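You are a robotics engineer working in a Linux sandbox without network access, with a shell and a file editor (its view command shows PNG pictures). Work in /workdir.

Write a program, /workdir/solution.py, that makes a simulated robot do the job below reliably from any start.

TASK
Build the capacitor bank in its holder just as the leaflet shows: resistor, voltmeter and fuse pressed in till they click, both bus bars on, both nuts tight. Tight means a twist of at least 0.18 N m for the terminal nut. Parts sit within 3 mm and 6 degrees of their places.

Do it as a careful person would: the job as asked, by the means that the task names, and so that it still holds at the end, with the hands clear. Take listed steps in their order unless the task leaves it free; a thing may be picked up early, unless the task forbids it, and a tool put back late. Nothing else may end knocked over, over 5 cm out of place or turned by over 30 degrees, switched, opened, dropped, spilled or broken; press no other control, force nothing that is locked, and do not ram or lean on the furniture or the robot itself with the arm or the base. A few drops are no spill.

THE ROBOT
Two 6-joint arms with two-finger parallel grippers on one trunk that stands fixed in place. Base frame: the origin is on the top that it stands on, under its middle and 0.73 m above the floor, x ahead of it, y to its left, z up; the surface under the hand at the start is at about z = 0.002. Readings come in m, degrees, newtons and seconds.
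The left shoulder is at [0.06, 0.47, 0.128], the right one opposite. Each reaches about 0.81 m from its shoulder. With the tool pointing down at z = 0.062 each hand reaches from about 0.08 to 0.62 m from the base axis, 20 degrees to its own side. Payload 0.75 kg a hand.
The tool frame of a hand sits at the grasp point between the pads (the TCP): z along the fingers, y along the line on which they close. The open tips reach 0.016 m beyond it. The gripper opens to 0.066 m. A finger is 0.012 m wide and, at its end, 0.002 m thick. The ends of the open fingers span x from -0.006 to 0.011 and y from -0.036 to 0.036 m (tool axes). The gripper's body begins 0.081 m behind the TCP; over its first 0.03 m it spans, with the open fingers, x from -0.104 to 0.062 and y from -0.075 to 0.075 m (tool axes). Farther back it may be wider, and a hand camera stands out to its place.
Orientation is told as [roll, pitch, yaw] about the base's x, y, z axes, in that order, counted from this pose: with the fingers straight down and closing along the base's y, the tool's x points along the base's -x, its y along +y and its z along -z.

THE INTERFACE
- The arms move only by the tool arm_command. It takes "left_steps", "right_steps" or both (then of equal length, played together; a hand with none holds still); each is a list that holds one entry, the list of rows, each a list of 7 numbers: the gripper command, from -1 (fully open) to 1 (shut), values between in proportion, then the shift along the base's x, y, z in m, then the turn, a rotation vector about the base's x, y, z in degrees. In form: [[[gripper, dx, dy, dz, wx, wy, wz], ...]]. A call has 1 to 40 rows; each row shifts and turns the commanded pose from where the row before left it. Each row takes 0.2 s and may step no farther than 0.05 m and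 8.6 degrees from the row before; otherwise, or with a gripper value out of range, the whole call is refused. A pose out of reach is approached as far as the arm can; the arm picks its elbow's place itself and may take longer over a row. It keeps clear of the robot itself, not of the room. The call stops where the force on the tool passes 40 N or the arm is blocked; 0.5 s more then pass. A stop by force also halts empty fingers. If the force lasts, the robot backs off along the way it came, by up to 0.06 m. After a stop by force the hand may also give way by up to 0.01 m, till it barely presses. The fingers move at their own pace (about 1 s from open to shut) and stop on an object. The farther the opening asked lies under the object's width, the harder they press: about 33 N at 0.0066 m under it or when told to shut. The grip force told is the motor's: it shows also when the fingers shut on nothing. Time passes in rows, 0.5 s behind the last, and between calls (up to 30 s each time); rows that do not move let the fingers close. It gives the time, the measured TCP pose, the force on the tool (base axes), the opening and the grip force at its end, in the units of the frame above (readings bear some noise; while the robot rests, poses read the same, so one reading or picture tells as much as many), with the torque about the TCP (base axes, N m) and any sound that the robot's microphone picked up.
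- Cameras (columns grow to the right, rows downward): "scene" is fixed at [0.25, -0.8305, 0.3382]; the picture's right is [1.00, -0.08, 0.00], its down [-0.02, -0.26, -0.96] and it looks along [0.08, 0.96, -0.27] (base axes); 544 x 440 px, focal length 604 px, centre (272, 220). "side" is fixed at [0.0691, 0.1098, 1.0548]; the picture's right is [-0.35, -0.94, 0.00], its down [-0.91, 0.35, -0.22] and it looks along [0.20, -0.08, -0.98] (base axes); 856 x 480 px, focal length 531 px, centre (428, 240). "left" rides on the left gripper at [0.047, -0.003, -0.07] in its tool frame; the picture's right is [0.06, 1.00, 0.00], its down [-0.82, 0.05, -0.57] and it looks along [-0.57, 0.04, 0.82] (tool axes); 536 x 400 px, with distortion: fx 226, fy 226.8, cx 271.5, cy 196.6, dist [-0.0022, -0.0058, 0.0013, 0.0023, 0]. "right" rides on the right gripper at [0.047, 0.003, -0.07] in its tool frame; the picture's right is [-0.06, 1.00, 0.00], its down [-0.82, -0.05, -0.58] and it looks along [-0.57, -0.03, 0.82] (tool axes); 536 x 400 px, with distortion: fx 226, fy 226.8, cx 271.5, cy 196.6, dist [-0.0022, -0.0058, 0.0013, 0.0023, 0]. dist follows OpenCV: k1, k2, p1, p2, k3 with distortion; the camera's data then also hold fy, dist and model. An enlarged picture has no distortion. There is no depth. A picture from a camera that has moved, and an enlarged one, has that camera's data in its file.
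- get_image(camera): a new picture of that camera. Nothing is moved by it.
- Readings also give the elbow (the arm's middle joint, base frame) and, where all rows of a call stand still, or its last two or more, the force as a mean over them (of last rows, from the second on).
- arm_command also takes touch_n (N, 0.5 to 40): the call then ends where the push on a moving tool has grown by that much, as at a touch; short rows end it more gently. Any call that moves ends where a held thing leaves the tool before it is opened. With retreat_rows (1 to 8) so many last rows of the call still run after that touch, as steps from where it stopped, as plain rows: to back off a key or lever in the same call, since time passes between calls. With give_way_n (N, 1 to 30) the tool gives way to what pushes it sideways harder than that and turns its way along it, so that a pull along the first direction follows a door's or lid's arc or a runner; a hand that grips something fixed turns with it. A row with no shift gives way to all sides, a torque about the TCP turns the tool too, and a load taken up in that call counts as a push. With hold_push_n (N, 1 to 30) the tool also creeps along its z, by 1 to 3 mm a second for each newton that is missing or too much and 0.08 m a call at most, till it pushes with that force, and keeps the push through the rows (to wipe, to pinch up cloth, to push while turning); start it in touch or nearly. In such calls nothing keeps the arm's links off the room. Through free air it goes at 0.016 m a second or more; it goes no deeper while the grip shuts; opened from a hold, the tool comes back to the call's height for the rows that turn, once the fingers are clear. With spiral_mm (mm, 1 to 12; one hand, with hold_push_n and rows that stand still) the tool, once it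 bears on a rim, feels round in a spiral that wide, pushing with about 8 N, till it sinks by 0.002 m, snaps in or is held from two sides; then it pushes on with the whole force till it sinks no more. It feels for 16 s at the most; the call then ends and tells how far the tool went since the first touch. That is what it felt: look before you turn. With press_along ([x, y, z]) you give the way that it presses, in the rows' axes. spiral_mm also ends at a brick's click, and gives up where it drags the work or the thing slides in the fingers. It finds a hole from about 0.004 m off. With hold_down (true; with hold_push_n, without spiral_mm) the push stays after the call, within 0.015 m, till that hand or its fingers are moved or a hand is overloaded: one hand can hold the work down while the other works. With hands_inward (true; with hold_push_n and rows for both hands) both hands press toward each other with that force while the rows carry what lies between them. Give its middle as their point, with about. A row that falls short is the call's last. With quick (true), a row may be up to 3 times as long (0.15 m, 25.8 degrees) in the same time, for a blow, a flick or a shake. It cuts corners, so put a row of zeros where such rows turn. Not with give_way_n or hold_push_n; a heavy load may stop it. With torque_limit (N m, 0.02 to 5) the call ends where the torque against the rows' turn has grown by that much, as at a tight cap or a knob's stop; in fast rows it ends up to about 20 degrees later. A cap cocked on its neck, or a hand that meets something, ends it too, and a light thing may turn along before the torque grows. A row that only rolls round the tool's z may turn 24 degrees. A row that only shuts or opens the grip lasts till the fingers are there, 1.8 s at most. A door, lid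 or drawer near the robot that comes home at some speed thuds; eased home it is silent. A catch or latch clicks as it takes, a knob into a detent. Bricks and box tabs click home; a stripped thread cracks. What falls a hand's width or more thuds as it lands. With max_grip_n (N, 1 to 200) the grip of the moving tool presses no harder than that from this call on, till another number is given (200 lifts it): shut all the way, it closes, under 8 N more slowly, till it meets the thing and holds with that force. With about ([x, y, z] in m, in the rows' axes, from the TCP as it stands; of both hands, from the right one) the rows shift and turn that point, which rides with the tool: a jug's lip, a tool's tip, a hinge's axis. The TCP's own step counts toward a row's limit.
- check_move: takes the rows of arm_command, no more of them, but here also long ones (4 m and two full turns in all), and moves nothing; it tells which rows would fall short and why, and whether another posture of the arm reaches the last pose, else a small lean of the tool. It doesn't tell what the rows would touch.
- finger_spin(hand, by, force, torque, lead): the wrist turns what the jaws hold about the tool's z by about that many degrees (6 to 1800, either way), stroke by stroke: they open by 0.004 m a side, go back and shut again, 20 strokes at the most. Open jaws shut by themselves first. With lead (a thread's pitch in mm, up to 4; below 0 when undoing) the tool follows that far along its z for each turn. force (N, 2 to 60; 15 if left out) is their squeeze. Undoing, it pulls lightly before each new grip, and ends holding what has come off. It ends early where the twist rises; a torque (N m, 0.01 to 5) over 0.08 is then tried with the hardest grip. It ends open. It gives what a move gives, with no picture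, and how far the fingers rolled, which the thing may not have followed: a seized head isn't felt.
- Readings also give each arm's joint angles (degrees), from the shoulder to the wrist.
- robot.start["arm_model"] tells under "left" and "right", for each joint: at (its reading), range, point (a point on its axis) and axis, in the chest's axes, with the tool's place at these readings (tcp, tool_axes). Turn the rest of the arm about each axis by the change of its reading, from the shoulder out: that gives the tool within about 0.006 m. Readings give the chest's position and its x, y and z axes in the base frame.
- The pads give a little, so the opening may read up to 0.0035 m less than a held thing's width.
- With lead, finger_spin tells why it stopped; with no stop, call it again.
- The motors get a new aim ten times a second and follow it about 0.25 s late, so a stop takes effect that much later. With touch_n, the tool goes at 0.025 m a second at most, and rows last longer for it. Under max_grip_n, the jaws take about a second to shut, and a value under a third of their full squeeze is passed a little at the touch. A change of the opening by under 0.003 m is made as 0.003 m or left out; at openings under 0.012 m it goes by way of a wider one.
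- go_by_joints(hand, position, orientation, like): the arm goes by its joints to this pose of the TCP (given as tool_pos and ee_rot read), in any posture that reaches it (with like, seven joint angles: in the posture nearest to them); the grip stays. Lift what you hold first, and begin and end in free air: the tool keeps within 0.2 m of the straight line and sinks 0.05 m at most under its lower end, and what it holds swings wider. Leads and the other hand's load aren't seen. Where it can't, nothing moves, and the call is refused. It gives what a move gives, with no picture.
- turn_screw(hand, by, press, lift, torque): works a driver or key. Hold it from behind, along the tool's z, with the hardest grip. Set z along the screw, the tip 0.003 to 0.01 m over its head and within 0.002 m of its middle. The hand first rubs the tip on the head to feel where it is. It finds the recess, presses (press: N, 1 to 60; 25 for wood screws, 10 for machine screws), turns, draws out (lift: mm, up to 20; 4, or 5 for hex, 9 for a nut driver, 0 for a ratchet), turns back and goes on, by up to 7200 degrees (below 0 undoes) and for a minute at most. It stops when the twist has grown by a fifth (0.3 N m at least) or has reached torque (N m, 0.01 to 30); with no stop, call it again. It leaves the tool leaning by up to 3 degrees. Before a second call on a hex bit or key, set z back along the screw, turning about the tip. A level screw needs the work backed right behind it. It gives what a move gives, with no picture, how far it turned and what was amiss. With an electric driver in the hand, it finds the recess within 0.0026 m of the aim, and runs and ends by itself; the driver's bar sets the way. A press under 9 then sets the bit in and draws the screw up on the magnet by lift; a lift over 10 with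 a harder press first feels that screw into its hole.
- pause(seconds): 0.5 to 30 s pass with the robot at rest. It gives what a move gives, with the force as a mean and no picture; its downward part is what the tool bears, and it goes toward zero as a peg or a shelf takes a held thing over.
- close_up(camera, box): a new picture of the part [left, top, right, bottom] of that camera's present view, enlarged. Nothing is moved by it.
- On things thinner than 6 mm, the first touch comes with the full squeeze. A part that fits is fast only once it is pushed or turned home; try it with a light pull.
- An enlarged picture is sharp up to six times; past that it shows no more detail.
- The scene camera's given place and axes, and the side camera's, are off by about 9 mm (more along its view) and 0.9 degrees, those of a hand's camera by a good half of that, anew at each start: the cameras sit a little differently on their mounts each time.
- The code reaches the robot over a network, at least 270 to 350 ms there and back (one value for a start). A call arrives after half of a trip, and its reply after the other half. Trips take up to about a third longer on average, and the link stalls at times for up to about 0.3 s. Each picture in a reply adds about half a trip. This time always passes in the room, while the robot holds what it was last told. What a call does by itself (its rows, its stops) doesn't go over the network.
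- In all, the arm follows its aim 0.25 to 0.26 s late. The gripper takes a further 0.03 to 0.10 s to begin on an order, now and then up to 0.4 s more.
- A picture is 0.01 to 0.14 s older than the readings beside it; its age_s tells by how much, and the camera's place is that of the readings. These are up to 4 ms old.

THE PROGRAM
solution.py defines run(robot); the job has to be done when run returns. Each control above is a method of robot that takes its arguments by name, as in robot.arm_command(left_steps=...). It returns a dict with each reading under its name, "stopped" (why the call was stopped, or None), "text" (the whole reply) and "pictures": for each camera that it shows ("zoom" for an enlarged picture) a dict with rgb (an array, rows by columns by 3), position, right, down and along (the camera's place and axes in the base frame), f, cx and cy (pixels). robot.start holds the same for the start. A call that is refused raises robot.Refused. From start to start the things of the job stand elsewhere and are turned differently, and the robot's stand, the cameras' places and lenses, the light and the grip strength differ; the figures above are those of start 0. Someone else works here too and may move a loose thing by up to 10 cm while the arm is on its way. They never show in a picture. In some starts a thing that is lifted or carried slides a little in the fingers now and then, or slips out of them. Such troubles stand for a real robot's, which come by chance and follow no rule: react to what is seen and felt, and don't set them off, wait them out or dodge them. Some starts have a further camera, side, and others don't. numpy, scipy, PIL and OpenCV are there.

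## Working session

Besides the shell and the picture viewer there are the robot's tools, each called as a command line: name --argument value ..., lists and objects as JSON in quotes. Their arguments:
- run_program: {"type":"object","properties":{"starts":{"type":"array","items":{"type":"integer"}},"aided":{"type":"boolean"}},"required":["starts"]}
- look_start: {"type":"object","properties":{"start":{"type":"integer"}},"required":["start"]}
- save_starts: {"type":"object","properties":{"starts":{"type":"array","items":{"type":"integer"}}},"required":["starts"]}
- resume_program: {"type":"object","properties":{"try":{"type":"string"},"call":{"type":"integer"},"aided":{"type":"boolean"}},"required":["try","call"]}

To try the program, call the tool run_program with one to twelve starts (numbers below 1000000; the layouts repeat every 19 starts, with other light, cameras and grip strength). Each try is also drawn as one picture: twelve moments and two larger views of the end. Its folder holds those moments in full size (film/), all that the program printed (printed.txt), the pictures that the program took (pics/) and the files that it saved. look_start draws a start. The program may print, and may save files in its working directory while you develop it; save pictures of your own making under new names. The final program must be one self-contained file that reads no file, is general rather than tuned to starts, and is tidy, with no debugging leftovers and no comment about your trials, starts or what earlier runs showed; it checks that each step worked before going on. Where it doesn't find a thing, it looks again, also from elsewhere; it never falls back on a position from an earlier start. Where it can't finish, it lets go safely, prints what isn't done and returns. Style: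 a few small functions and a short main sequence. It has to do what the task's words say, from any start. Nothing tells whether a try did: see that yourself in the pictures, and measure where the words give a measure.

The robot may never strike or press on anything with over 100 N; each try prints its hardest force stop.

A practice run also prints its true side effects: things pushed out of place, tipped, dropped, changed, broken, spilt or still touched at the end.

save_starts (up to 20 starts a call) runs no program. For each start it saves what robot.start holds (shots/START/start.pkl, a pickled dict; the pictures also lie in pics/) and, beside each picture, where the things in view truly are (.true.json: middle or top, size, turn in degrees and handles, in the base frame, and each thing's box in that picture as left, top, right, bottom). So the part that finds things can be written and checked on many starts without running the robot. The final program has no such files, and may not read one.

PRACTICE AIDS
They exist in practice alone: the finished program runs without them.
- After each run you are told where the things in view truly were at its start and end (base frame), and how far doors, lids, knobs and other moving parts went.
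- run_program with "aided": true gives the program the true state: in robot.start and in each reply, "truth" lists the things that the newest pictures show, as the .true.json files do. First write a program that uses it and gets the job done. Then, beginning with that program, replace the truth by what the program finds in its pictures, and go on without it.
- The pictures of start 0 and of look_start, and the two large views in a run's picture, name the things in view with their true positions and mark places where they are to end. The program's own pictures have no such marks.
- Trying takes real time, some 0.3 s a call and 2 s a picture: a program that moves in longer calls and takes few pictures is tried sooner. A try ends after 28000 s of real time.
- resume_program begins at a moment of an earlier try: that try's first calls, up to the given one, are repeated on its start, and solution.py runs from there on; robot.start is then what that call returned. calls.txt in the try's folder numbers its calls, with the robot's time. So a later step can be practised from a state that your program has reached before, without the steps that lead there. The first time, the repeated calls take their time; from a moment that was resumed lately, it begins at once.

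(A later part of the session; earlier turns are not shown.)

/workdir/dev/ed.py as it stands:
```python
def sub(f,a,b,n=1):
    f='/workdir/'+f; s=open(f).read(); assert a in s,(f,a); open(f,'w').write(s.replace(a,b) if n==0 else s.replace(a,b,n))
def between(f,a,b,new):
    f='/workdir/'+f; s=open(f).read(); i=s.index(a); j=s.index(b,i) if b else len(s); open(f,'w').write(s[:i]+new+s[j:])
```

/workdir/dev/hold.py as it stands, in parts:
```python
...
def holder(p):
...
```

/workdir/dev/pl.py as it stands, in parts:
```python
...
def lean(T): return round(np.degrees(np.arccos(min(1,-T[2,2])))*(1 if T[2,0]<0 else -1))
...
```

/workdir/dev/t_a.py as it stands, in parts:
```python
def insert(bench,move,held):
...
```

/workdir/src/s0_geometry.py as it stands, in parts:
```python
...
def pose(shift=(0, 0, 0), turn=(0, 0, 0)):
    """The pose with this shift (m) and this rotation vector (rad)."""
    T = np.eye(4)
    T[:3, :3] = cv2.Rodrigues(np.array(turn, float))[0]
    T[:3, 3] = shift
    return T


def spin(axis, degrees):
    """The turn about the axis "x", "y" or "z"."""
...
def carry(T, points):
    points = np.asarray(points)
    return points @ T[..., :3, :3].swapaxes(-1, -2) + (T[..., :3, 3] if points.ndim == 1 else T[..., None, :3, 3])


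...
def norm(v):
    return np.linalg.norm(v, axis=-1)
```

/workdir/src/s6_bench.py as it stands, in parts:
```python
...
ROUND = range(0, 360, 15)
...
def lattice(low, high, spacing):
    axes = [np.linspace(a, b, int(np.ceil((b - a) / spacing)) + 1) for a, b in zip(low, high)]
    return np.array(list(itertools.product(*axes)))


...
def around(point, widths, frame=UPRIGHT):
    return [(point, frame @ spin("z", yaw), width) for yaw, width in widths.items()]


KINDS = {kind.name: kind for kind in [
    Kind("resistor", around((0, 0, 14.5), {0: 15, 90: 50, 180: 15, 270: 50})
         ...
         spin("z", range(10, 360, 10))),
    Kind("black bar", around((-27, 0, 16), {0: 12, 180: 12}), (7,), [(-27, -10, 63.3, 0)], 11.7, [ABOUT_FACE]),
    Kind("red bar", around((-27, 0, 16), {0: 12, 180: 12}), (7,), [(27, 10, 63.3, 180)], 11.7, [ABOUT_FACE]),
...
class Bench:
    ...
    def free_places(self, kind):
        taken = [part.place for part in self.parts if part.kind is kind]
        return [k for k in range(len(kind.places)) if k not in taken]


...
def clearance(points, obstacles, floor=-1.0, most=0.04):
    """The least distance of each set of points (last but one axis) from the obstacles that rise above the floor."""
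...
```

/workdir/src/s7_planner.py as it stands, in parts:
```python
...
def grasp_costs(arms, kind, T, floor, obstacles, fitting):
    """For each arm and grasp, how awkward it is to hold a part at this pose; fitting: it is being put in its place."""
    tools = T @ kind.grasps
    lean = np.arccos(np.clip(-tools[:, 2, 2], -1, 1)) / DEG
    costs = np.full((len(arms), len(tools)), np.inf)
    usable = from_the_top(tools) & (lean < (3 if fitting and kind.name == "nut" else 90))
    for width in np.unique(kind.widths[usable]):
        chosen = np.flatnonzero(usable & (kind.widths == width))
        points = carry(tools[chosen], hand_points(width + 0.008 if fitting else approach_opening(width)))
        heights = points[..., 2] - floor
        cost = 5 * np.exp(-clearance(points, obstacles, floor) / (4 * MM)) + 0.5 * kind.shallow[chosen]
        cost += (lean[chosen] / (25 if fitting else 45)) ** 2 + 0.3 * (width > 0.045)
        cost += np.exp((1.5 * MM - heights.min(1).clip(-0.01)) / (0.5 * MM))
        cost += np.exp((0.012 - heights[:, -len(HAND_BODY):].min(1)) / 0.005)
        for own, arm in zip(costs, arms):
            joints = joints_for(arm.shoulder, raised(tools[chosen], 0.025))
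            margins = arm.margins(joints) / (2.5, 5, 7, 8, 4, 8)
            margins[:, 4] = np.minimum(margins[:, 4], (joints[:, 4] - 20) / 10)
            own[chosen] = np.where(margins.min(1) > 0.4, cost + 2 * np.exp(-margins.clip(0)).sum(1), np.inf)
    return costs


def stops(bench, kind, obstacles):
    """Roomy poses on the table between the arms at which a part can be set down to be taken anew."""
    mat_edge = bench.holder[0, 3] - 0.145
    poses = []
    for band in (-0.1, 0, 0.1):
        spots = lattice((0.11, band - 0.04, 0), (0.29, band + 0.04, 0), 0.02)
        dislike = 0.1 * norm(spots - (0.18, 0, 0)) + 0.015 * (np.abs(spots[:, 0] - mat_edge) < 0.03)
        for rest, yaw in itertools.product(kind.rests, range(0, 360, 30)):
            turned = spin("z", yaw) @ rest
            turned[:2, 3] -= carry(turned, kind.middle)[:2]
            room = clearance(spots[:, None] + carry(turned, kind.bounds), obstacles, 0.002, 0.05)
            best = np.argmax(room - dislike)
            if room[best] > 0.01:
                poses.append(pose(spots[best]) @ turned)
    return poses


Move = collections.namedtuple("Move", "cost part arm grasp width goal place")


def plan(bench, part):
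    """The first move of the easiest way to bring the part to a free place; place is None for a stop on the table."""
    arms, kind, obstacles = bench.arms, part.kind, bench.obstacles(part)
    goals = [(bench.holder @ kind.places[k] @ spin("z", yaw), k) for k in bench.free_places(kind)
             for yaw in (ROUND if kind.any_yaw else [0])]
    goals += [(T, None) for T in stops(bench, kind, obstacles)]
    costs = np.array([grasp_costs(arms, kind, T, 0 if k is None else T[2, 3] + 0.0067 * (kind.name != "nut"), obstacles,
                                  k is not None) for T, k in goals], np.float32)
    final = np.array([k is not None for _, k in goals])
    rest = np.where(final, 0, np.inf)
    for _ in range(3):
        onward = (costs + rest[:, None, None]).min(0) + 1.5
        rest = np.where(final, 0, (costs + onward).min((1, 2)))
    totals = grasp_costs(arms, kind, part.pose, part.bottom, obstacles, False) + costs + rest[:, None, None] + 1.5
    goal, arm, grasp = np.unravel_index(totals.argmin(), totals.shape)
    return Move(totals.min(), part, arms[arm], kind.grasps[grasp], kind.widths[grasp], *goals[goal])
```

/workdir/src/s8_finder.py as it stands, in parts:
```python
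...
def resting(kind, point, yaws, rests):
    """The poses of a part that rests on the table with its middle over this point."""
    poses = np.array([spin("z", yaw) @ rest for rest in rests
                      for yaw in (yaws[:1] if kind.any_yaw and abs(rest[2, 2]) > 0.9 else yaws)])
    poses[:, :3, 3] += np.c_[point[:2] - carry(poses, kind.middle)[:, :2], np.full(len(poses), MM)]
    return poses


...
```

```bash
cd /workdir; cat dev/harness.py dev/truthpose.py dev/t_a.py dev/core.py dev/ed.py dev/pl.py dev/build.py; ls runs; ls shots | tr '\n' ' '
```

```text
import pickle,time,glob,os,re,sys,traceback
np.set_printoptions(precision=1,suppress=True,linewidth=200)
LOG=open('log.txt','w',buffering=1)
def log(*a): print(f'[{SPY.n:3d} {SPY.t:6.1f}]',*a,file=LOG)
def six(T): t=twist(T); return np.r_[t[:3]*1000,t[3:]/DEG]
class Spy:
    def __init__(s): s.n=0; s.t=0; s.truth=[]; s.pic=0; s.known={}
    def bind(s,robot): s.robot=robot; s.start=robot.start; s.Refused=robot.Refused; s.t=robot.start['t']; s.truth=robot.start.get('truth',[]); s.watch(); return s
    def watch(s):
        for t in s.truth:
            if 'centre' in t and t['name'] not in('leaflet',):
                old=s.known.setdefault(t['name'],[]); c=np.array(t['centre']); key=(c,t['yaw'],t.get('tilt'))
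                if not any(norm(o[0]-c)<.0025 and abs(wrapped(o[1]-t['yaw']))<6 for o in old):
                    old.append(key)
                    if s.t>105 and c[2]<.06 and not QUIET[0]: log('      TRUTH',t['name'],c*1000,t['yaw'],t.get('tilt'))
    def __getattr__(s,name):
        def call(**k):
            r=getattr(s.robot,name)(**k); s.n+=1; s.t=r.get('t',s.t); s.last=r
            if r.get('truth'): s.truth=r['truth']; s.watch()
            extra=[l for l in r['text'].splitlines() if not re.match(r'\s*(t:|(left|right)_(tool_pos|ee_rot|contact_force|moment|grip_width|finger_force|joint angles|elbow|mean force)|chest|truth)',l)]
            if name not in('close_up','get_image') and (r.get('stopped') or name!='arm_command' or len(extra)>0 or re.search('click|thud|sound|crack|heard',r['text'])): log('   *',name,r.get('stopped'),' / '.join(extra)[:600])
            return r
        return call
SPY=Spy()
def draw_fit(view,shape,T,others):
    img=view.rgb.copy(); e=outline(view,shape,T,list(others))
    if len(e[0]):
        off,st,px,n=find_edges(view,T,e,3)
        for p,s,o in zip(px,st,off): cv2.circle(img,tuple(p.round().astype(int).tolist()),1,(0,255,0) if s>0.5 and abs(o)<1.5 else (255,0,255),-1)
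    return img
_fit=fit
QUIET=[True]
def fit(views,shape,T,spread,reach,others=(),prior=None):
    out=_fit(views,shape,T,spread,reach,others,prior)
    if not QUIET[0] and sys._getframe(1).f_code.co_name!='recognise':
        name=next((k for k,v in SHAPES.items() if v is shape),'holder'); who=sys._getframe(1).f_code.co_name
        SPY.pic+=1; os.makedirs('fits',exist_ok=True); f=f'fits/{SPY.n:03d}_{name[:5].replace(' ','_')}'
        cv2.imwrite(f+'.jpg',draw_fit(views[0],shape,out[0],others)[:,:,::-1])
        v=views[0]; pickle.dump(dict(f=v.f,c=v.centre,cam=v.camera,name=name,T=T,out=out[0],spread=spread,reach=reach,who=who,png=cv2.imencode('.png',v.rgb)[1],others=[(next((k for k,q in SHAPES.items() if q is sh),'holder' if sh is HOLDER else round(2000*sh.solids[0][1][:,1].__abs__().min()+1.5,1)),P) for sh,P in others]),open(f+'.pkl','wb'))
        log(f'  fit {who} {name} share {out[1]:.2f} moved',six(inv(T)@out[0]),'at',out[0][:3,3]*1000)
    return out
_trim=Arm.trim
def trim(self,target,points):
    r=_trim(self,target,points); g=(carry(self.tool,points)-carry(target,points))*1000
    lag=(carry(tool_at(self.shoulder,self.aim),points)-carry(tool_at(self.shoulder,self.read),points)).mean(0)*1000
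    log('    trim miss',g.mean(0),f'max {norm(g[:,:2]).max():.1f} rot',six(self.tool@inv(target))[3:],'z',round(carry(self.tool,points)[:,2].min()*1000,1),'lag',lag,'F',np.array(self.reply[self.name+'_contact_force']),f'short {r*1000:.1f}'); return r
Arm.trim=trim
_so=Arm.set_opening
def set_opening(self,o):
    T=self.tool; _so(self,o); log(f'    opening {o*1000:.0f} -> {self.opening*1000:.1f} force',self.reply[self.name+'_finger_force'],'tool moved',six(inv(T)@self.tool))
Arm.set_opening=set_opening
def checkpoint(label,arms,bench,**more):
    st=dict(arms=[{k:v for k,v in a.__dict__.items() if k not in('robot','reply')} for a in arms],holder=bench.holder,parts=[(p.kind.name,{k:v for k,v in p.__dict__.items() if k!='kind'}) for p in bench.parts],n=SPY.n,more=more)
    os.makedirs('ckpt',exist_ok=True); pickle.dump(st,open(f'ckpt/{SPY.n}.pkl','wb')); log('CHECKPOINT',label,'call',SPY.n)
def restore(robot):
    if robot.start['t']<5: return None
    path=open('/workdir/dev/resume.txt').read().split()[0]; st=pickle.load(open(path,'rb')); arms=[]
    for d in st['arms']:
        a=Arm.__new__(Arm); a.__dict__.update(d); a.robot=robot; a.reply=robot.start; arms.append(a)
    b=Bench(arms,st['holder'])
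    for name,d in st['parts']:
        p=Part(KINDS[name],None); p.__dict__.update(d); b.parts.append(p)
    SPY.n=st['n']; return arms,b,st['more']
def lean(T): return round(np.degrees(np.arccos(min(1,-T[2,2])))*(1 if T[2,0]<0 else -1))
def describe(m): return f'{m.part.kind.name} cost {m.cost:.1f} {m.arm.name} lean {lean(m.part.pose@m.grasp)}>{lean(m.goal@m.grasp)} width {m.width*1000:.0f} from {m.part.middle*1000} to {m.goal[:3,3]*1000} place {m.place}'
def true_of(part):
    ts=[truth_part(t) for t in SPY.truth if NAMES.get(t['name'])==part.kind.name]
    if ts:
        t=min(ts,key=lambda t:norm(t.middle-part.middle)); return t.middle*1000,[(x['yaw'],x['tilt']) for x in SPY.truth if 'centre' in x and norm(np.array(x['centre'])-t.middle)<1e-4]
_ex=examine
def examine(bench,kind,T):
    n=len(bench.parts); _ex(bench,kind,T); ok=len(bench.parts)>n
    log('EXAMINE',kind.name,carry(T,kind.middle)*1000,'->',*((bench.parts[-1].middle*1000,round(heading(bench.parts[-1].pose[:,2 if kind.name=='fuse' else 0])),bench.parts[-1].pose[2,:3],true_of(bench.parts[-1])) if ok else ['NO']))
_lk=likest
def likest(*a):
    r=_lk(*a)
    if sys._getframe(1).f_code.co_name!='recognise': log(f'  likest {r[1]:.2f}')
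    return r
_gl=glimpses
def glimpses(*a):
    r=_gl(*a); log('GLIMPSES',' '.join(f'{k.name[:3]}:{s:.2f}({T[0,3]:.2f},{T[1,3]:.2f})' for s,k,T in r if s>.9)); return r
NAMES={'can capacitor':'can','red bus bar':'red bar','black bus bar':'black bar','terminal nut':'nut','voltmeter':'voltmeter','bleed resistor':'resistor','fuse cartridge':'fuse'}
def truth_part(t):
    kind=KINDS[NAMES[t['name']]]; yaw=t['yaw']; R=np.eye(4)
    if 'bar' in kind.name: yaw+=180
    if t.get('tilt',0)>60:
        R=spin('x',90)
        if kind.name=='fuse': yaw+=90
    T=spin('z',yaw)@R
    T[:3,3]=np.array(t['centre'])-carry(T,kind.middle)
    return Part(kind,T)
def insert(bench,move,held):
    arm,kind=move.arm,move.part.kind
    foot=kind.bounds[kind.bounds[:,2]<1e-4]; entry=kind.entry
    target=move.goal@inv(held); points=carry(held,foot)
    come_down(arm,target,points,entry+0.012)
    held=in_hand(arm,kind,held); log('held',six(inv(move.grasp@held)))
    view=arm.view(carry(move.goal,lattice((-.07,-.07,0),(.07,.07,0),.2)))
    others=bench.scene(move.part)[1:]+[arm.fingers()]
    H,share,_=fit([view],HOLDER,bench.holder,[2*MM]*3+[.5*DEG]*3,0.003,others+[(kind.shape,arm.tool@held)])
    goal=H@inv(bench.holder)@move.goal
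    target=goal@inv(held); points=carry(held,foot)
    for h in (8,5.5,3.5,2,0.5,-1.5,-4):
        arm.trim(raised(target,entry+h*MM),points)
    if kind.name=='nut':
        lower(arm,target,points,[entry-.004]*4)
        checkpoint('nut on',ARMS,bench,arm=arm.name,held=held,goal=goal)
        for k in range(4):
            r=arm.robot.finger_spin(hand=arm.name,by=720,force=15,torque=.22,lead=1); arm.take(r)
            log('spin',arm.miss(target,points),arm.joints)
    else:
        up=0
        for k in range(12):
            up=max(up+arm.trim(raised(target,max(-4*MM,arm.miss(target,points)[1]-.005)),points),0)
            if 'snap' in arm.reply['text'] or arm.reply['stopped'] or up>(.03 if kind.name in('resistor','voltmeter','fuse') else .01): break
        log('over goal',np.array(arm.miss(target,points))*1000)
        arm.relax()
    let_go(bench,move,held)
    log('RESULT',six(inv(goal)@move.part.pose),true_of(move.part),'goal',carry(goal,kind.middle)*1000)
def run(robot):
    global ARMS
    robot=SPY.bind(robot); st=restore(robot)
    if st: arms,bench,more=st
    else:
        arms=[Arm(robot,n) for n in('left','right')]
        for a in arms: park(a)
        bench=Bench(arms,calibrate(arms))
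    QUIET[0]=False; ARMS=arms; fails=0
    for name,kind in KINDS.items():
        while bench.free_places(kind):
            checkpoint(name,arms,bench)
            find_parts(bench)
            m=min((plan(bench,p) for p in bench.parts if p.kind is kind and p.place is None),key=lambda m:m.cost); log('MOVE',describe(m))
            try:
                held=pick(bench,m)
                log('held',six(inv(m.grasp@held)))
                held=carry_over(bench,m,held)
                if m.place is None: set_down(bench,m,held); log('RESULT',six(inv(m.goal)@m.part.pose),true_of(m.part))
                else: insert(bench,m,held); m.part.place=m.place
            except Trouble as e:
                log('TROUBLE',e); fails+=1
                if fails>6 or not('not where' in str(e) or 'moved' in str(e)): raise
    checkpoint('end',arms,bench)
    for a in arms: park(a)
import glob,json,pickle,os,sys
def _src(pats):
    for p in pats:
        for f in sorted(glob.glob('/workdir/src/'+p)):
            exec(compile(open(f).read(),f,'exec'),globals())
_src(os.environ.get('SRC','s*_*.py').split())
np.set_printoptions(precision=2,suppress=True,linewidth=170)
def campose(p):
    T=np.eye(4); T[:3,:3]=Rotation.from_matrix(np.array([p['right'],p['down'],p['along']]).T).as_matrix(); T[:3,3]=p['position']; return T
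def loadpic(path):
    if path.endswith('.png'): path=path[:-4]
    p={k:(np.array(v) if isinstance(v,list) else v) for k,v in json.load(open(path+'.json')).items()}
    p['rgb']=cv2.imread(path+'.png')[:,:,::-1].copy()
    return undist(p)
def undist(p):
    if 'dist' in p:
        p=dict(p)
        K=np.array([[p['f'],0,p['cx']],[0,p['fy'],p['cy']],[0,0,1]]); K2=K.copy(); K2[1,1]=p['f']
        p['rgb']=cv2.undistort(p['rgb'],K,np.array(p.pop('dist')),None,K2)
    return p
def loadview(path):
    p=loadpic(path); return View(p,campose(p))
def draw(view,shape,T,others=(),img=None,k=2,reach=3):
    if img is None: img=cv2.resize(view.rgb,None,fx=k,fy=k,interpolation=cv2.INTER_CUBIC)
    e=outline(view,shape,T,list(others))
    if len(e[0]):
        off,st,px,n=find_edges(view,T,e,reach)
        for p,s,o in zip(px,st,off):
            cv2.circle(img,tuple(((p+0.5)*k-0.5).round().astype(int)),1,(0,255,0) if s>0.5 and abs(o)<1.5 else (255,0,255),-1 if k>1 else 1)
    return img
def save(name,rgb): cv2.imwrite('/workdir/pics/'+name,np.ascontiguousarray(rgb[:,:,::-1]))
def grid(ims,cols,name='a.png',w=None):
    if w: ims=[cv2.resize(i,(w,int(w*i.shape[0]/i.shape[1])),interpolation=cv2.INTER_AREA) for i in ims]
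    H=max(i.shape[0] for i in ims); W=max(i.shape[1] for i in ims)
    ims=[np.pad(i,((0,H-i.shape[0]),(0,W-i.shape[1]),(0,0))) for i in ims]
    while len(ims)%cols: ims.append(ims[0]*0)
    save(name,np.vstack([np.hstack(ims[k:k+cols]) for k in range(0,len(ims),cols)]))
def show6(T): t=twist(T); return np.r_[t[:3]*1000,t[3:]/DEG]
def loadckpt(path):
    st=pickle.load(open(path,'rb')); arms=[]
    for d in st['arms']:
        a=Arm.__new__(Arm); a.__dict__.update(d); arms.append(a)
    b=Bench(arms,st['holder'])
    for name,d in st['parts']:
        p=Part(KINDS[name],None); p.__dict__.update(d); b.parts.append(p)
    return b
def sub(f,a,b,n=1):
    f='/workdir/'+f; s=open(f).read(); assert a in s,(f,a); open(f,'w').write(s.replace(a,b) if n==0 else s.replace(a,b,n))
def between(f,a,b,new):
    f='/workdir/'+f; s=open(f).read(); i=s.index(a); j=s.index(b,i) if b else len(s); open(f,'w').write(s[:i]+new+s[j:])
import os,time
os.environ['SRC']='s[0-9]_*.py'
import core
from core import *
exec(open('/workdir/dev/truthpose.py').read())
from l2 import things
HH=pickle.load(open('/workdir/dev/HH.pkl','rb'))
def A(n,y):
    a=Arm.__new__(Arm); a.name=n; a.shoulder=np.array([.06,y,.128]); a.offsets=np.zeros(6); return a
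arms=[A('left',.47),A('right',-.47)]
def bench_of(s):
    H=HH[s]; b=Bench(arms,flat(H[0,3],H[1,3],PLATE_TOP,heading(H[:,0])))
    b.parts=[truth_part(t) for t in things(s) if t['name'] in NAMES]
    return b
def lean(T): return round(np.degrees(np.arccos(min(1,-T[2,2])))*(1 if T[2,0]<0 else -1))
if __name__=='__main__':
  for s in map(int,sys.argv[1:]):
    b=bench_of(s); out=[]; t0=time.time(); n=0
    for name,kind in KINDS.items():
        for _ in kind.places:
            ps=[p for p in b.parts if p.kind is kind and p.place is None]
            if not ps: out.append(name+' MISSING'); continue
            m=min((plan(b,p) for p in ps),key=lambda m:m.cost); n+=len(ps); p=m.part; txt=f'{name[:3]} {m.cost:.1f}:'
            for k in range(5):
                if not np.isfinite(m.cost): break
                c=clearance(carry(p.pose@m.grasp,hand_points(approach_opening(m.width))),b.obstacles(p),p.bottom)
                txt+=f' {m.arm.name[0].upper()}{lean(p.pose@m.grasp)}>{lean(m.goal@m.grasp)}'+(f'(c{c*1000:.0f})' if c<.008 else '')
                p.pose,p.place=m.goal,m.place
                if m.place is not None: break
                m=plan(b,p); n+=1
            out.append(txt)
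    print(s,f'{(time.time()-t0)/n:.1f}s',' | '.join(out),flush=True)
import glob,sys
s=''.join(open(f).read() for f in sorted(glob.glob('/workdir/src/s*_*.py')))
for f in sys.argv[1:]: s+='\n\n'+open('/workdir/dev/'+f).read()
open('/workdir/solution.py','w').write(s); compile(s,'s','exec'); print(len(s.splitlines()),'lines')
002_start1
003_start4
004_start4
005_start4
007_start11
007_start2
007_start8
008_start13
008_start18
009_start0
009_start1
010_start0
011_start3
012_start3
012_start5
013_start2
013_start23
013_start28
013_start31
013_start34
013_start35
013_start4
013_start44
014_start0
015_start0
015_start2
016_start0
017_start0
017_start2
017_start7
018_start0
018_start2
019_start0
020_start0
0 1 10 11 12 13 14 15 16 17 18 19 2 20 21 22 23 24 25 26 27 28 29 3 30 31 32 33 34 35 36 37 38 4 5 6 7 8 9 
```

View /workdir/start0/pics/000_side.png

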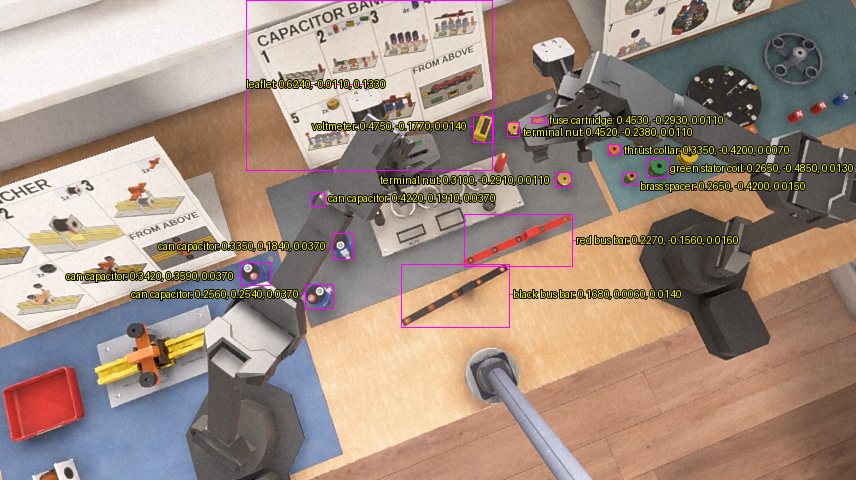

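View /workdir/start0/pics/000_scene.png

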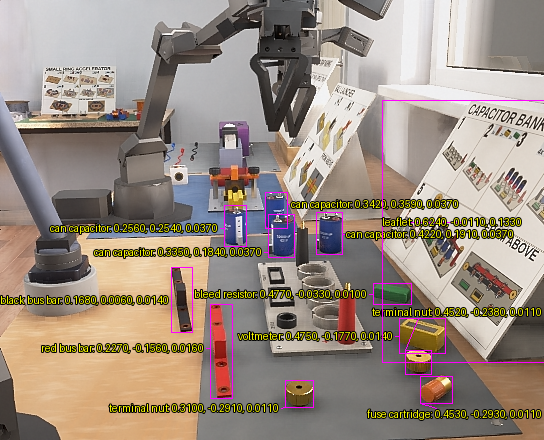

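```bash
cd /workdir; cp -r src bak/src_1245; cd dev; cat > /tmp/e.py <<'EOF'
import sys; sys.path.insert(0,'/workdir/dev')
from ed import *
between('src/s7_planner.py','def stops(','Move = ','''def stops(bench, kind, obstacles):
    """Roomy poses on the table between the arms at which a part can be set down to be taken anew."""
    mat_edge = bench.holder[0, 3] - 0.166
    for x, y in itertools.product((0.15, 0.245), (-0.1, 0, 0.1)):
        spots = lattice((x - 0.03, y - 0.04, 0), (x + 0.03, y + 0.04, 0), 0.011)
        dislike = 0.2 * norm(spots - (x, y, 0)) + 0.02 * (np.abs(spots[:, 0] - mat_edge) < 0.02)
        for turned in resting(kind, np.zeros(3), np.arange(0, 360, 30), kind.rests[:2]):
            room = clearance(spots[:, None] + carry(turned, kind.bounds), obstacles, 0.002, 0.03)
            best = np.argmax(room - dislike)
            if room[best] > 0.01:
                yield pose(spots[best]) @ turned


''')
between('src/s7_planner.py','def plan(',None,'''def plan(bench, part):
    """The first move of the easiest way to bring the part to a free place; place is None for a stop on the table."""
    arms, kind, obstacles = bench.arms, part.kind, bench.obstacles(part)
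    goals = [(bench.holder @ kind.places[k] @ spin("z", yaw), k) for k in bench.free_places(kind)
             for yaw in (ROUND if kind.any_yaw else [0])]
    taking = grasp_costs(arms, kind, part.pose, part.bottom, obstacles, False)
    totals = np.array([grasp_costs(arms, kind, T, T[2, 3] + 0.0067 * (kind.name != "nut"), obstacles, True)
                       for T, _ in goals])
    if (taking + totals).min() > STOP_COST + 1:
        places = list(stops(bench, kind, obstacles))
        costs = np.array([grasp_costs(arms, kind, T, 0, obstacles, False) for T in places]).reshape(-1, *taking.shape)
        direct = onward = totals.min(0)
        for _ in range(3):
            via = costs + (costs + onward).min((1, 2), keepdims=True) + STOP_COST
            onward = np.minimum(direct, via.min(0, initial=np.inf))
        goals, totals = goals + [(T, None) for T in places], np.concatenate([totals, via])
    totals = totals + taking
    goal, arm, grasp = np.unravel_index(totals.argmin(), totals.shape)
    return Move(totals.min(), part, arms[arm], kind.grasps[grasp], kind.widths[grasp], *goals[goal])
''')
sub('src/s7_planner.py','Move = coll','STOP_COST = 1.5\nMove = coll')
sub('src/s6_bench.py','around((-27, 0, 16), {0: 12, 180: 12})','BAR_PINCHES',0)
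sub('src/s6_bench.py','KINDS = {kind','BAR_PINCHES = around((-27, 0, 16), {0: 12, 90: 28, 180: 12, 270: 28})\nKINDS = {kind')
sub('src/s7_planner.py','''        cost += (lean[chosen] / (25 if fitting else 45)) ** 2 + 0.3 * (width > 0.045)
''','''        cost += (lean[chosen] / (25 if fitting else 45)) ** 2 + 0.3 * (width > 0.045)
        cost += (2 + 2 * fitting) * (kind.is_long and width > 0.02)
''')
sub('dev/pl.py',"txt+=f' {m.arm.name[0].upper()}","txt+=f' {m.arm.name[0].upper()}{\"w\" if kind.is_long and m.width>.02 else \"\"}")
EOF
python3 /tmp/e.py; export OMP_NUM_THREADS=1; (timeout 550 python3 pl.py 0 1 2 3 4 5 6 7 8 9 > /tmp/a.txt 2>&1 &) ; timeout 550 python3 pl.py 10 11 12 13 14 15 16 17 18 > /tmp/b.txt 2>&1; sleep 20; cat /tmp/a.txt /tmp/b.txt
```

```text
0 0.8s res 10.3: L30>30 L-40>50 L0>0 | vol 0.6: R0>0 | fus 10.2: R20>20 R50>-40 | can 0.1: L0>0 | can 0.4: L10>10 | can 1.3: L20>20 | can 2.0: L-10>-10 R0>0 | bla 3.7: R20>20 L0>0 | red 0.3: R0>0 | nut 0.2: R0>0 | nut 2.2: R-10>-10 L0>0
1 0.9s res 8.8: L0>0 L50>-40(c6) L0>0 | vol 0.9: R0>0 | fus 11.7: L-20>-20(c5) L50>-40 | can 0.1: L0>0 | can 0.4: R-10>-10 | can 1.9: L10>10 R0>0 | can 2.1: L10>10 | bla 0.9: L0>0 | red 7.1: Rw30>30 R0>0 | nut 0.2: R0>0 | nut 2.1: R0>0 L0>0
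2 1.1s res 9.1: L10>10 R50>-40 L0>0 | vol 0.4: R0>0 | fus 8.2: R50>-40(c5) R0>0 | can 0.1: L0>0 | can 0.5: L0>0 | can 0.8: L10>10 | can 2.9: L-30>-30 R0>0 | bla 0.3: L0>0 | red 1.2: R0>0 | nut 0.3: R0>0 | nut 2.5: R10>10 L0>0
3 1.3s res 8.5: L0>0 L-40>50 L0>0 | vol 0.4: R0>0 | fus 9.2: R10>10 R50>-40 R0>0 | can 0.2: L0>0 | can 0.3: R10>10 | can 0.6: L10>10 | can 3.2: L-30>-30 R0>0 | bla 1.7: L0>0 | red 0.3: R0>0 | nut 1.3: R0>0 | nut 5.2: R-30>-30 R10>10 L0>0
4 1.5s res 8.7: R20>20 L50>-40 R0>0 | vol 0.9: R0>0 | fus 9.3: R10>10 R50>-40 R0>0 | can 0.1: R0>0 | can 1.5: L20>20 | can 2.1: L-10>-10 R0>0 | can 2.1: L-10>-10 R0>0 | bla 3.7: R-20>-20 R0>0 | red 0.8: R0>0 | nut 0.2: R0>0 | nut 2.9: R10>10 L0>0
5 0.8s res 10.1: R10>10 R-40>50 L0>0 | vol 0.5: R0>0 | fus 9.8: L-10>-10 L50>-40 | can 0.1: L0>0 | can 0.1: L0>0 | can 0.3: R0>0 | can 0.4: L0>0 | bla 2.6: L-10>-10 | red 2.4: R-10>-10 | nut 0.2: R0>0 | nut 2.6: L10>10 L0>0
6 1.0s res 8.7: R-10>-10 L-40>50 L0>0 | vol 0.3: R0>0 | fus 10.5: R-10>-10(c4) R50>-40 R0>0 | can 0.2: L0>0 | can 0.9: L-10>-10 | can 2.2: L-20>-20 | can 2.3: L-20>-20 R0>0 | bla 4.0: L-30>-30 L0>0 | red 3.1: R-20>-20 R0>0 | nut 0.4: R0>0 | nut 3.2: R-10>-10 L0>0
10 1.0s res 9.0: R10>10 R-40>50 L0>0 | vol 1.1: R10>10 | fus 9.1: R0>0 R50>-40 | can 0.1: L0>0 | can 0.1: L0>0 | can 0.8: L-10>-10 | can 3.5: L-20>-20 L10>10 | bla 4.1: L-20>-20 L0>0 | red 2.6: L10>10(c8) | nut 0.2: R0>0 | nut 0.2: L0>0
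11 0.8s res 9.4: R50>-40(c7) R10>10 | vol 0.3: R0>0 | fus 10.2: R0>0 R50>-40(c5) R0>0 | can 0.1: L0>0 | can 0.4: L10>10 | can 1.8: L-20>-20 | can 2.9: L-30>-30 R0>0 | bla 0.8: L0>0 | red 5.8: L40>40 R0>0 | nut 1.1: R0>0 | nut 2.8: R10>10 L0>0
12 0.7s res 10.1: R0>0 R-40>50 L0>0 | vol 0.7: L0>0 | fus 7.6: R50>-40 R0>0 | can 0.1: L0>0 | can 0.1: L0>0 | can 0.2: L0>0 | can 1.8: L10>10 | bla 2.8: L-10>-10 | red 2.2: R-10>-10 | nut 0.2: R0>0 | nut 0.4: L0>0
13 0.5s res 7.4: L-40>50(c6) L0>0 | vol 3.9: R-20>-20 L0>0 | fus 9.6: R-10>-10 R50>-40 | can 0.1: L0>0 | can 0.1: L0>0 | can 0.3: L0>0 | can 1.4: L10>10 | bla 1.0: L0>0 | red 3.0: R10>10(c6) | nut 0.2: R0>0 | nut 2.7: L-20>-20 L0>0
14 0.8s res 11.6: L10>10 R50>-40 L0>0 | vol 2.6: R-10>-10 | fus 10.9: R-30>-30 R50>-40 | can 0.1: L0>0 | can 0.2: L0>0 | can 0.3: L0>0 | can 3.6: L-30>-30 R0>0 | bla 0.5: L0>0 | red 2.2: R10>10 | nut 0.2: R0>0 | nut 2.8: R10>10 L0>0
15 1.3s res 6.8: R-40>50 L0>0 | vol 1.3: L10>10 | fus 8.6: L0>0 R50>-40 R0>0 | can 0.1: R0>0 | can 0.3: L10>10 | can 1.4: L-10>-10 | can 3.8: L-10>-10(c4) R0>0 | bla 4.0: L-20>-20 R0>0 | red 1.8: R0>0 | nut 0.2: R0>0 | nut 3.5: R-10>-10 L0>0
16 1.0s res 9.4: L-20>-20 L-40>50 L0>0 | vol 3.6: R20>20(c6) L0>0 | fus 8.7: R50>-40(c4) R0>0 | can 0.1: L0>0 | can 0.4: L-10>-10 | can 1.4: L-10>-10 | can 3.0: L-30>-30 R0>0 | bla 0.4: L0>0 | red 9.6: Rw30>30 R-10>-10 | nut 0.2: R0>0 | nut 2.0: R10>10 L0>0
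17 0.6s res 9.5: L-10>-10 L-40>50 L0>0 | vol 1.4: R-10>-10 | fus 11.1: R0>0 R50>-40(c8) | can 0.1: L0>0 | can 0.1: L0>0 | can 0.2: L0>0 | can 1.1: L10>10 | bla 0.4: L0>0 | red 2.3: R-10>-10 | nut 0.3: R0>0 | nut 2.1: R-10>-10 L0>0
18 0.7s res 10.5: R20>20 R50>-40 L10>10 | vol 0.4: R0>0 | fus 6.9: R50>-40 R0>0 | can 0.2: L0>0 | can 0.7: L-10>-10 | can 2.5: L-20>-20 | can 3.0: L-30>-30 R0>0 | bla 1.9: L10>10 | red 1.2: R0>0 | nut 0.2: R0>0 | nut 2.1: R10>10 L0>0
```

```bash
cd /workdir; cat /tmp/a.txt | tail -3; grep -v "joints allow" runs/018_start2/log.txt | sed -n '/MOVE resistor/,$p' | grep -v "fit \(examine\|look_at\)" | cut -c1-190 | sed -n '40,150p'
```

```text
5 0.8s res 10.1: R10>10 R-40>50 L0>0 | vol 0.5: R0>0 | fus 9.8: L-10>-10 L50>-40 | can 0.1: L0>0 | can 0.1: L0>0 | can 0.3: R0>0 | can 0.4: L0>0 | bla 2.6: L-10>-10 | red 2.4: R-10>-10 | nut 0.2: R0>0 | nut 2.6: L10>10 L0>0
6 1.0s res 8.7: R-10>-10 L-40>50 L0>0 | vol 0.3: R0>0 | fus 10.5: R-10>-10(c4) R50>-40 R0>0 | can 0.2: L0>0 | can 0.9: L-10>-10 | can 2.2: L-20>-20 | can 2.3: L-20>-20 R0>0 | bla 4.0: L-30>-30 L0>0 | red 3.1: R-20>-20 R0>0 | nut 0.4: R0>0 | nut 3.2: R-10>-10 L0>0
7 0.7s res 9.5: R0>0 L-40>50(c5) L0>0 | vol 1.1: R10>10 | fus 12.6: L20>20 L-40>50 | can 0.1: L0>0 | can 0.1: L0>0 | can 0.3: L0>0 | can 1.3: L-10>-10 | bla 2.5: L-10>-10 | red 3.8: R20>20 L0>0 | nut 0.2: R0>0 | nut 2.7: L-10>-10 L0>0
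[151  342.0]     trim miss [-0.3  0.3  1. ] max 0.9 rot [-0.6  0.4  0.9] z 5.7 lag [ 2.4  2.8 11.7] F [ 3.8  5.3 -0.3] short 0.1
[152  343.2]       TRUTH bleed resistor [170.  62.  15.] -120.0 1
[152  343.2]     trim miss [ 0.3 -0.4  1. ] max 0.8 rot [-0.8  0.2  0.5] z 3.1 lag [ 2.2  3.3 11.1] F [ 3.2  6.3 -0.9] short 0.6
[153  344.7]       TRUTH bleed resistor [169.  62.  11.] -121.0 1
[153  344.7]     trim miss [-0.3 -0.4 -0.4] max 0.6 rot [-0.2  0.1  0.1] z -0.5 lag [ 2.6  3.7 12. ] F [5.5 6.4 0.1] short -0.9
[154  346.0]     trim miss [-0.1  0.5  1.7] max 0.7 rot [-0.1  0.4 -0.6] z -1.0 lag [ 2.7  3.1 10.6] F [5.8 7.2 2.7] short 1.4
[155  347.4]     trim miss [-0.   1.1  4.4] max 1.4 rot [ 0.3  0.3 -0.7] z -0.7 lag [2.8 2.1 6.9] F [5.4 6.7 4.6] short 3.6
[156  349.1]     trim miss [0.2 1.4 7.2] max 2.1 rot [ 1.3  0.  -1.3] z -0.9 lag [2.6 0.7 0.9] F [5.7 6.2 6.9] short 6.0
[158  351.6]     opening 60 -> 60.0 force 0.0 tool moved [-0.2  0.6 -0.2 -0.3 -0.   0.1]
[160  353.7] RESULT [-0.8 -0.7 -0.9  2.  -0.5 -2.4] (array([169.,  63.,  11.]), [(-122.0, 0)])
[160  353.7] CHECKPOINT resistor call 160
[160  353.7] MOVE resistor cost 1.9 left lean 2>0 width 15 from [169.5  61.3  10.2] to [315.2  93.8  10. ] place 0
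[168  375.7]     trim miss [ 0.5 -1.3  2.1] max 1.4 rot [ 0.1  0.3 -0.2] z 12.7 lag [ 1.  -2.4  7.2] F [ 1.7 -3.7  2.7] short 1.7
[169  377.2]     trim miss [ 0.1 -0.5  0.1] max 0.6 rot [-0.3  0.2  0.1] z 9.2 lag [ 0.9 -2.1  7.7] F [-0.4  1.7  0.9] short -0.5
[170  378.9]     opening 0 -> 13.8 force 32.7 tool moved [ 0.  -0.1  0.1  0.1  0.   0.1]
[171  380.7]       TRUTH bleed resistor [169.  65.  31.] -122.0 1
[172  380.7]   fit in_hand resistor share 0.94 moved [ 0.2  0.2 -0.3 -0.2 -1.  -0.3] at [170.3  65.2  19.1]
[172  380.7] held [ 0.2 -0.   0.3  0.1  0.7  0.2]
[174  384.4]   fit in_hand resistor share 0.97 moved [ 0.   0.  -0.  -0.1 -0.1  0.2] at [316.6  92.7 107.4]
[175  387.6]       TRUTH bleed resistor [316.  93.  42.] -90.0 3
[177  388.7]   fit in_hand resistor share 1.00 moved [-0.4  0.1  0.7  0.4  0.6  0.2] at [316.1  92.5  31. ]
[177  388.7] held [ 0.5 -0.1 -0.5 -0.2  0.2 -0.2]
[178  388.7]   fit insert holder share 0.88 moved [-0.1  0.   0.  -0.2 -0.1 -0.1] at [372.9   8.7  10. ]
[179  391.4]       TRUTH bleed resistor [315.  94.  38.] -90.0 2
[179  391.4]     trim miss [ 0.4 -0.6  2.4] max 0.7 rot [2.  0.4 0. ] z 26.3 lag [ 1.7 -2.4  8.1] F [ 3.2 -3.7  3.9] short 1.5
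[180  392.9]       TRUTH bleed resistor [315.  94.  34.] -90.0 2
[180  392.9]     trim miss [ 0.5 -0.7  0.3] max 0.9 rot [ 1.7  0.2 -0. ] z 21.8 lag [ 1.3 -1.9  8.4] F [ 3.7 -4.9  2.3] short -0.4
[181  394.2]       TRUTH bleed resistor [314.  95.  31.] -90.0 2
[181  394.2]     trim miss [-0.5  0.4  0. ] max 0.6 rot [ 1.7  0.2 -0. ] z 19.5 lag [ 1.9 -2.4  8.7] F [ 3.6 -5.6  1.5] short -0.3
[182  395.4]     trim miss [-0.5  0.5  0.6] max 0.8 rot [ 1.6  0.1 -0. ] z 18.7 lag [ 2.3 -3.   8.3] F [ 2.3 -4.7  1.4] short 0.4
[183  396.7]       TRUTH bleed resistor [314.  95.  28.] -90.0 2
[183  396.7]     trim miss [ 0.1  0.2 -0.2] max 0.3 rot [ 1.3 -0.1  0. ] z 16.6 lag [ 2.1 -3.1  8.7] F [ 3.4 -5.3  3.1] short -0.5
[184  398.0]     trim miss [-0.2  0.1  1.1] max 0.2 rot [ 1.3 -0.1  0. ] z 15.9 lag [ 2.3 -3.2  7.8] F [ 1.1 -1.8  3.4] short 0.9
[185  399.6]     trim miss [-0.1  0.2  2.7] max 0.3 rot [ 1.  -0.3  0. ] z 15.1 lag [ 2.4 -3.5  5.7] F [ 3.5 -3.4  8.4] short 2.2
[186  401.0]     trim miss [-0.   0.2  4.5] max 0.2 rot [ 0.2 -0.7  0. ] z 14.9 lag [ 2.4 -3.7  2. ] F [ 0.1 -0.5 13.3] short 3.7
[187  402.5]       TRUTH bleed resistor [314.  95.  23.] -90.0 1
[187  402.5]     trim miss [-0.   0.2  1.9] max 0.2 rot [-0.5 -1.2 -0. ] z 11.5 lag [ 2.4 -3.8  1. ] F [-1.9  3.8 11.6] short 1.1
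[188  404.0]    * arm_command None heard: snap
[188  404.0]     trim miss [-0.  -0.   2.8] max 0.1 rot [-0.9 -1.5  0.1] z 9.1 lag [ 2.4 -3.7 -1. ] F [-1.5  0.3 18.2] short 2.0
[188  404.0] over goal [ 0.1 -0.3]
[190  407.4]     opening 25 -> 24.9 force 0.1 tool moved [-0.3 -0.3 -0.1  0.2 -0.1 -0. ]
[192  409.4] RESULT [-2.4 -0.1  2.4  1.5  2.3  0.3] (array([314.,  95.,  21.]), [(-90.0, 1)]) goal [315.4  94.   21.1]
[192  409.4] CHECKPOINT voltmeter call 192
[192  409.4] MOVE voltmeter cost 1.8 right lean -1>0 width 26 from [ 354.1 -260.3   16.1] to [314.8   8.8  10. ] place 0
[200  425.8]     trim miss [-1.1  0.1 -0.8] max 1.1 rot [-0.9  1.   0.1] z 13.4 lag [3.6 1.5 6.7] F [ 1.8 -0.8  3.8] short -0.7
[201  427.1]     trim miss [-1.2 -0.   0.4] max 1.2 rot [-0.9  1.   0.1] z 13.1 lag [4.7 1.5 6.3] F [-1.7 -1.2  3.3] short 0.4
[202  428.7]     opening 0 -> 24.9 force 33.1 tool moved [-0.6 -0.4  0.3  0.2 -0.2  0.2]
[203  430.6]       TRUTH voltmeter [ 349. -263.   32.] 170.0 1
[204  430.6]   fit in_hand voltmeter share 1.00 moved [-0.2  0.6 -0.7  0.1  0.3 -0.1] at [ 349.2 -264.7   20.8]
[204  430.6] held [ 0.8  0.2  0.9  1.1 -1.   0. ]
[206  436.0]   fit in_hand voltmeter share 0.98 moved [-0.2  0.  -0.6  0.1 -0.2 -0.1] at [313.4  12.4 107.8]
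[207  439.3]       TRUTH voltmeter [316.  11.  35.] -90.0 1
[209  440.4]   fit in_hand voltmeter share 0.99 moved [ 0.3 -0.2  0.3 -0.4 -0.3 -0.2] at [315.9   8.9  22.5]
[209  440.4] held [ 0.7  0.4  1.2  1.4 -0.5  0.2]
[210  440.4]   fit insert holder share 0.86 moved [ 0.5  0.   0.5  0.3 -0.1  0. ] at [372.9   8.1  10.5]
[211  442.9]       TRUTH voltmeter [314.   9.  33.] -90.0 2
[211  442.9]     trim miss [-0.2 -1.9 -3.6] max 2.0 rot [-1.9  1.5 -0.1] z 20.2 lag [ 1.6  4.4 17.6] F [ -8.1 -14.4  -1.6] short -3.2
[212  444.1]     trim miss [-0.5 -1.2 -0.6] max 1.3 rot [-1.9  1.5 -0.1] z 20.7 lag [ 2.   5.3 18.1] F [ -9.  -17.4  -1.8] short -0.4
[213  445.4]     trim miss [0.3 0.1 0.7] max 0.3 rot [-1.6  1.4 -0. ] z 20.1 lag [ 1.8  5.1 17.6] F [ -6.  -12.5   0.2] short 0.5
[214  446.7]     trim miss [0.6 1.6 2. ] max 1.7 rot [-1.3  1.3 -0. ] z 20.1 lag [ 1.2  3.7 15.9] F [-1.4 -2.9  2.3] short 1.8
[215  447.9]       TRUTH voltmeter [316.  13.  31.] -90.0 1
[215  447.9]     trim miss [1.  2.2 1. ] max 2.4 rot [-1.1  1.2 -0. ] z 17.7 lag [ 0.3  1.8 15.3] F [1.5 3.2 4.2] short 0.5
[216  449.2]       TRUTH voltmeter [315.  11.  28.] -90.0 2
[216  449.2]     trim miss [0.9 0.9 1.1] max 1.3 rot [-1.3  1.2 -0.1] z 15.7 lag [-0.4  1.4 14.7] F [1.7 1.7 3.6] short 0.6
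[217  450.5]     trim miss [0.1 0.  1.8] max 0.2 rot [-1.4  1.4 -0.1] z 13.9 lag [-0.3  1.6 13.3] F [0.9 1.8 7. ] short 1.3
[218  452.0]     trim miss [-0.  -0.1  4.9] max 0.2 rot [-1.4  1.5 -0.2] z 13.7 lag [-0.2  1.7  9.1] F [-2.6 -3.6  9.7] short 4.2
[219  453.4]       TRUTH voltmeter [314.  10.  23.] -90.0 1
[219  453.4]     trim miss [-0.4 -0.5  0.6] max 0.7 rot [-1.2  1.4 -0.2] z 9.4 lag [0.2 2.2 9.3] F [ 2.5  6.  14. ] short -0.1
[220  454.9]     trim miss [-0.3 -0.5  4. ] max 0.7 rot [-1.2  1.3 -0.2] z 9.5 lag [0.5 2.6 5.9] F [ 1.3  1.8 17.7] short 3.4
[221  456.4]    * arm_command None heard: snap
[221  456.4]     trim miss [-0.4 -0.3  3.2] max 0.5 rot [-0.6  1.2  0. ] z 8.9 lag [0.9 2.8 3.3] F [-0.4 -0.2 18.9] short 2.6
[221  456.4] over goal [ 0.5 -0.8]
[223  458.9]     opening 36 -> 35.7 force 0.1 tool moved [ 0.3  0.   3.  -0.1  0.3 -0. ]
[225  461.0] RESULT [ 1.  -0.6  0.4 -0.4 -0.8 -0.1] (array([314.,  10.,  22.]), [(-90.0, 0)]) goal [314.8   8.3  22.6]
[225  461.0] CHECKPOINT fuse call 225
[225  461.0] MOVE fuse cost 7.7 right lean -39>50 width 18 from [ 403.4 -195.    13.4] to [190.   0.   0.] place None
[232  479.2]     trim miss [ 0.4 -1.4  0.1] max 1.6 rot [-1.1  1.3 -1. ] z 10.2 lag [1.3 3.7 7.3] F [3.5 4.2 0.8] short 0.0
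[233  480.6]     trim miss [0.9 0.8 0.9] max 1.3 rot [-0.6  0.9 -0.4] z 9.7 lag [0.4 2.7 6.5] F [1.3 2.8 3. ] short 0.9
[234  482.3]       TRUTH fuse cartridge [ 402. -193.   11.] 108.0 90
[234  482.3]     opening 0 -> 16.5 force 32.2 tool moved [-1.   0.   0.1  0.2 -0.1 -0.2]
[235  484.2]       TRUTH fuse cartridge [ 401. -195.   31.] 69.0 90
[236  484.2]   fit in_hand fuse share 0.92 moved [-0.5 -1.  -0.6  0.1 -1.1  0.9] at [ 417.7 -197.9   31.3]
[236  484.2] held [-0.4  0.8  0.4 -1.1  0.9 -0.3]
[238  489.6]   fit in_hand fuse share 0.70 moved [ 0.2 -2.1 -1.2  2.1 -1.   0.3] at [188.9  -1.8 105.6]
[239  493.1]       TRUTH fuse cartridge [191.   2.  25.] -29.0 2
[241  495.4]     trim miss [-0.4  0.7  1.3] max 1.2 rot [-0.4  0.7  1.3] z 6.1 lag [1.8 1.  8.5] F [3.6 3.2 1.3] short 1.0
[242  496.7]       TRUTH fuse cartridge [192.   2.  20.] -30.0 2
[242  496.7]     trim miss [ 0.5  0.4 -0.3] max 0.9 rot [-0.6  0.2  0.8] z 2.1 lag [1.3 0.8 9.3] F [ 3.4  4.7 -0.1] short -0.8
[243  497.9]     trim miss [-0.3 -0.6  0.9] max 1.0 rot [-0.7  0.2  0.8] z 0.8 lag [1.7 1.5 8.6] F [3.2 5.  1. ] short 0.6
[244  499.4]       TRUTH fuse cartridge [192.   2.  16.] -31.0 2
[244  499.4]     trim miss [0.5 1.  1.2] max 1.1 rot [-0.1  0.   0.1] z -1.3 lag [1.1 0.5 7.9] F [4.6 5.2 2.7] short 0.7
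[245  500.7]     trim miss [0.6 1.3 3.7] max 1.5 rot [ 0.2  0.5 -0.5] z -1.4 lag [ 0.5 -0.6  4.7] F [7.4 4.7 6.3] short 3.1
[246  502.2]     trim miss [0.6 1.6 6.1] max 2.0 rot [ 0.7  0.3 -1. ] z -1.5 lag [ 0.  -2.  -0.5] F [5.3 4.1 9.4] short 5.1
[248  504.7]     opening 28 -> 27.6 force 0.0 tool moved [-0.5  0.4 -0.2 -0.2 -0.1  0. ]
[250  506.8] RESULT [-2.1  1.3 -0.5 -1.1 -0.9 -1.1] (array([192.,   4.,  16.]), [(-32.0, 0)])
[250  506.8] CHECKPOINT fuse call 250
[250  506.8] MOVE fuse cost 3.1 right lean -1>0 width 18 from [192.6   1.2  15.4] to [314.5 -76.2  10. ] place 0
[257  527.2]     trim miss [-1.2  0.1  1.2] max 1.3 rot [-0.8  0.1  0.1] z 18.2 lag [ 2.2  4.9 13.5] F [1.8 3.3 2.4] short 1.0
[258  528.4]     trim miss [-0.7  1.   0.2] max 1.3 rot [-0.3 -0.1  0.1] z 15.8 lag [ 2.8  3.9 13.7] F [2.7 6.9 2.1] short -0.2
[259  529.9]     opening 0 -> 16.5 force 32.7 tool moved [-0.7 -0.8  0.   0.1 -0.3 -0. ]
[260  531.8]       TRUTH fuse cartridge [191.   0.  32.] -32.0 1
[261  531.8]   fit in_hand fuse share 0.85 moved [-0.1 -0.2  1.3  0.1  0.   0.1] at [191.2  -3.1  14.3]
[261  531.8] held [-0.1  0.3 -1.2  0.4 -0.3  0. ]
[263  536.2]   fit in_hand fuse share 0.83 moved [ 0.1  0.   0.2  0.5 -0.4 -0.2] at [313.4 -74.5 108. ]
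[264  539.3]       TRUTH fuse cartridge [316. -74.  53.] 28.0 1
[266  540.3]   fit in_hand fuse share 0.79 moved [ 0.1  0.1 -0.6 -0.5 -0.9  0. ] at [316.2 -76.2  35.8]
[266  540.3] held [-0.3  0.1 -0.8  0.4  1.   0.2]
[267  540.3]   fit insert holder share 0.95 moved [ 0.6  0.   0.2 -0.   0.   0. ] at [372.9   8.   10.2]
[268  543.0]       TRUTH fuse cartridge [316. -74.  50.] 28.0 1
[268  543.0]     trim miss [1.9 0.6 2.8] max 2.1 rot [-2.3  0.8  0.4] z 32.3 lag [0.4 1.9 8.7] F [1.9 4.1 3.1] short 2.0
[269  544.5]       TRUTH fuse cartridge [315. -74.  46.] 28.0 1
```

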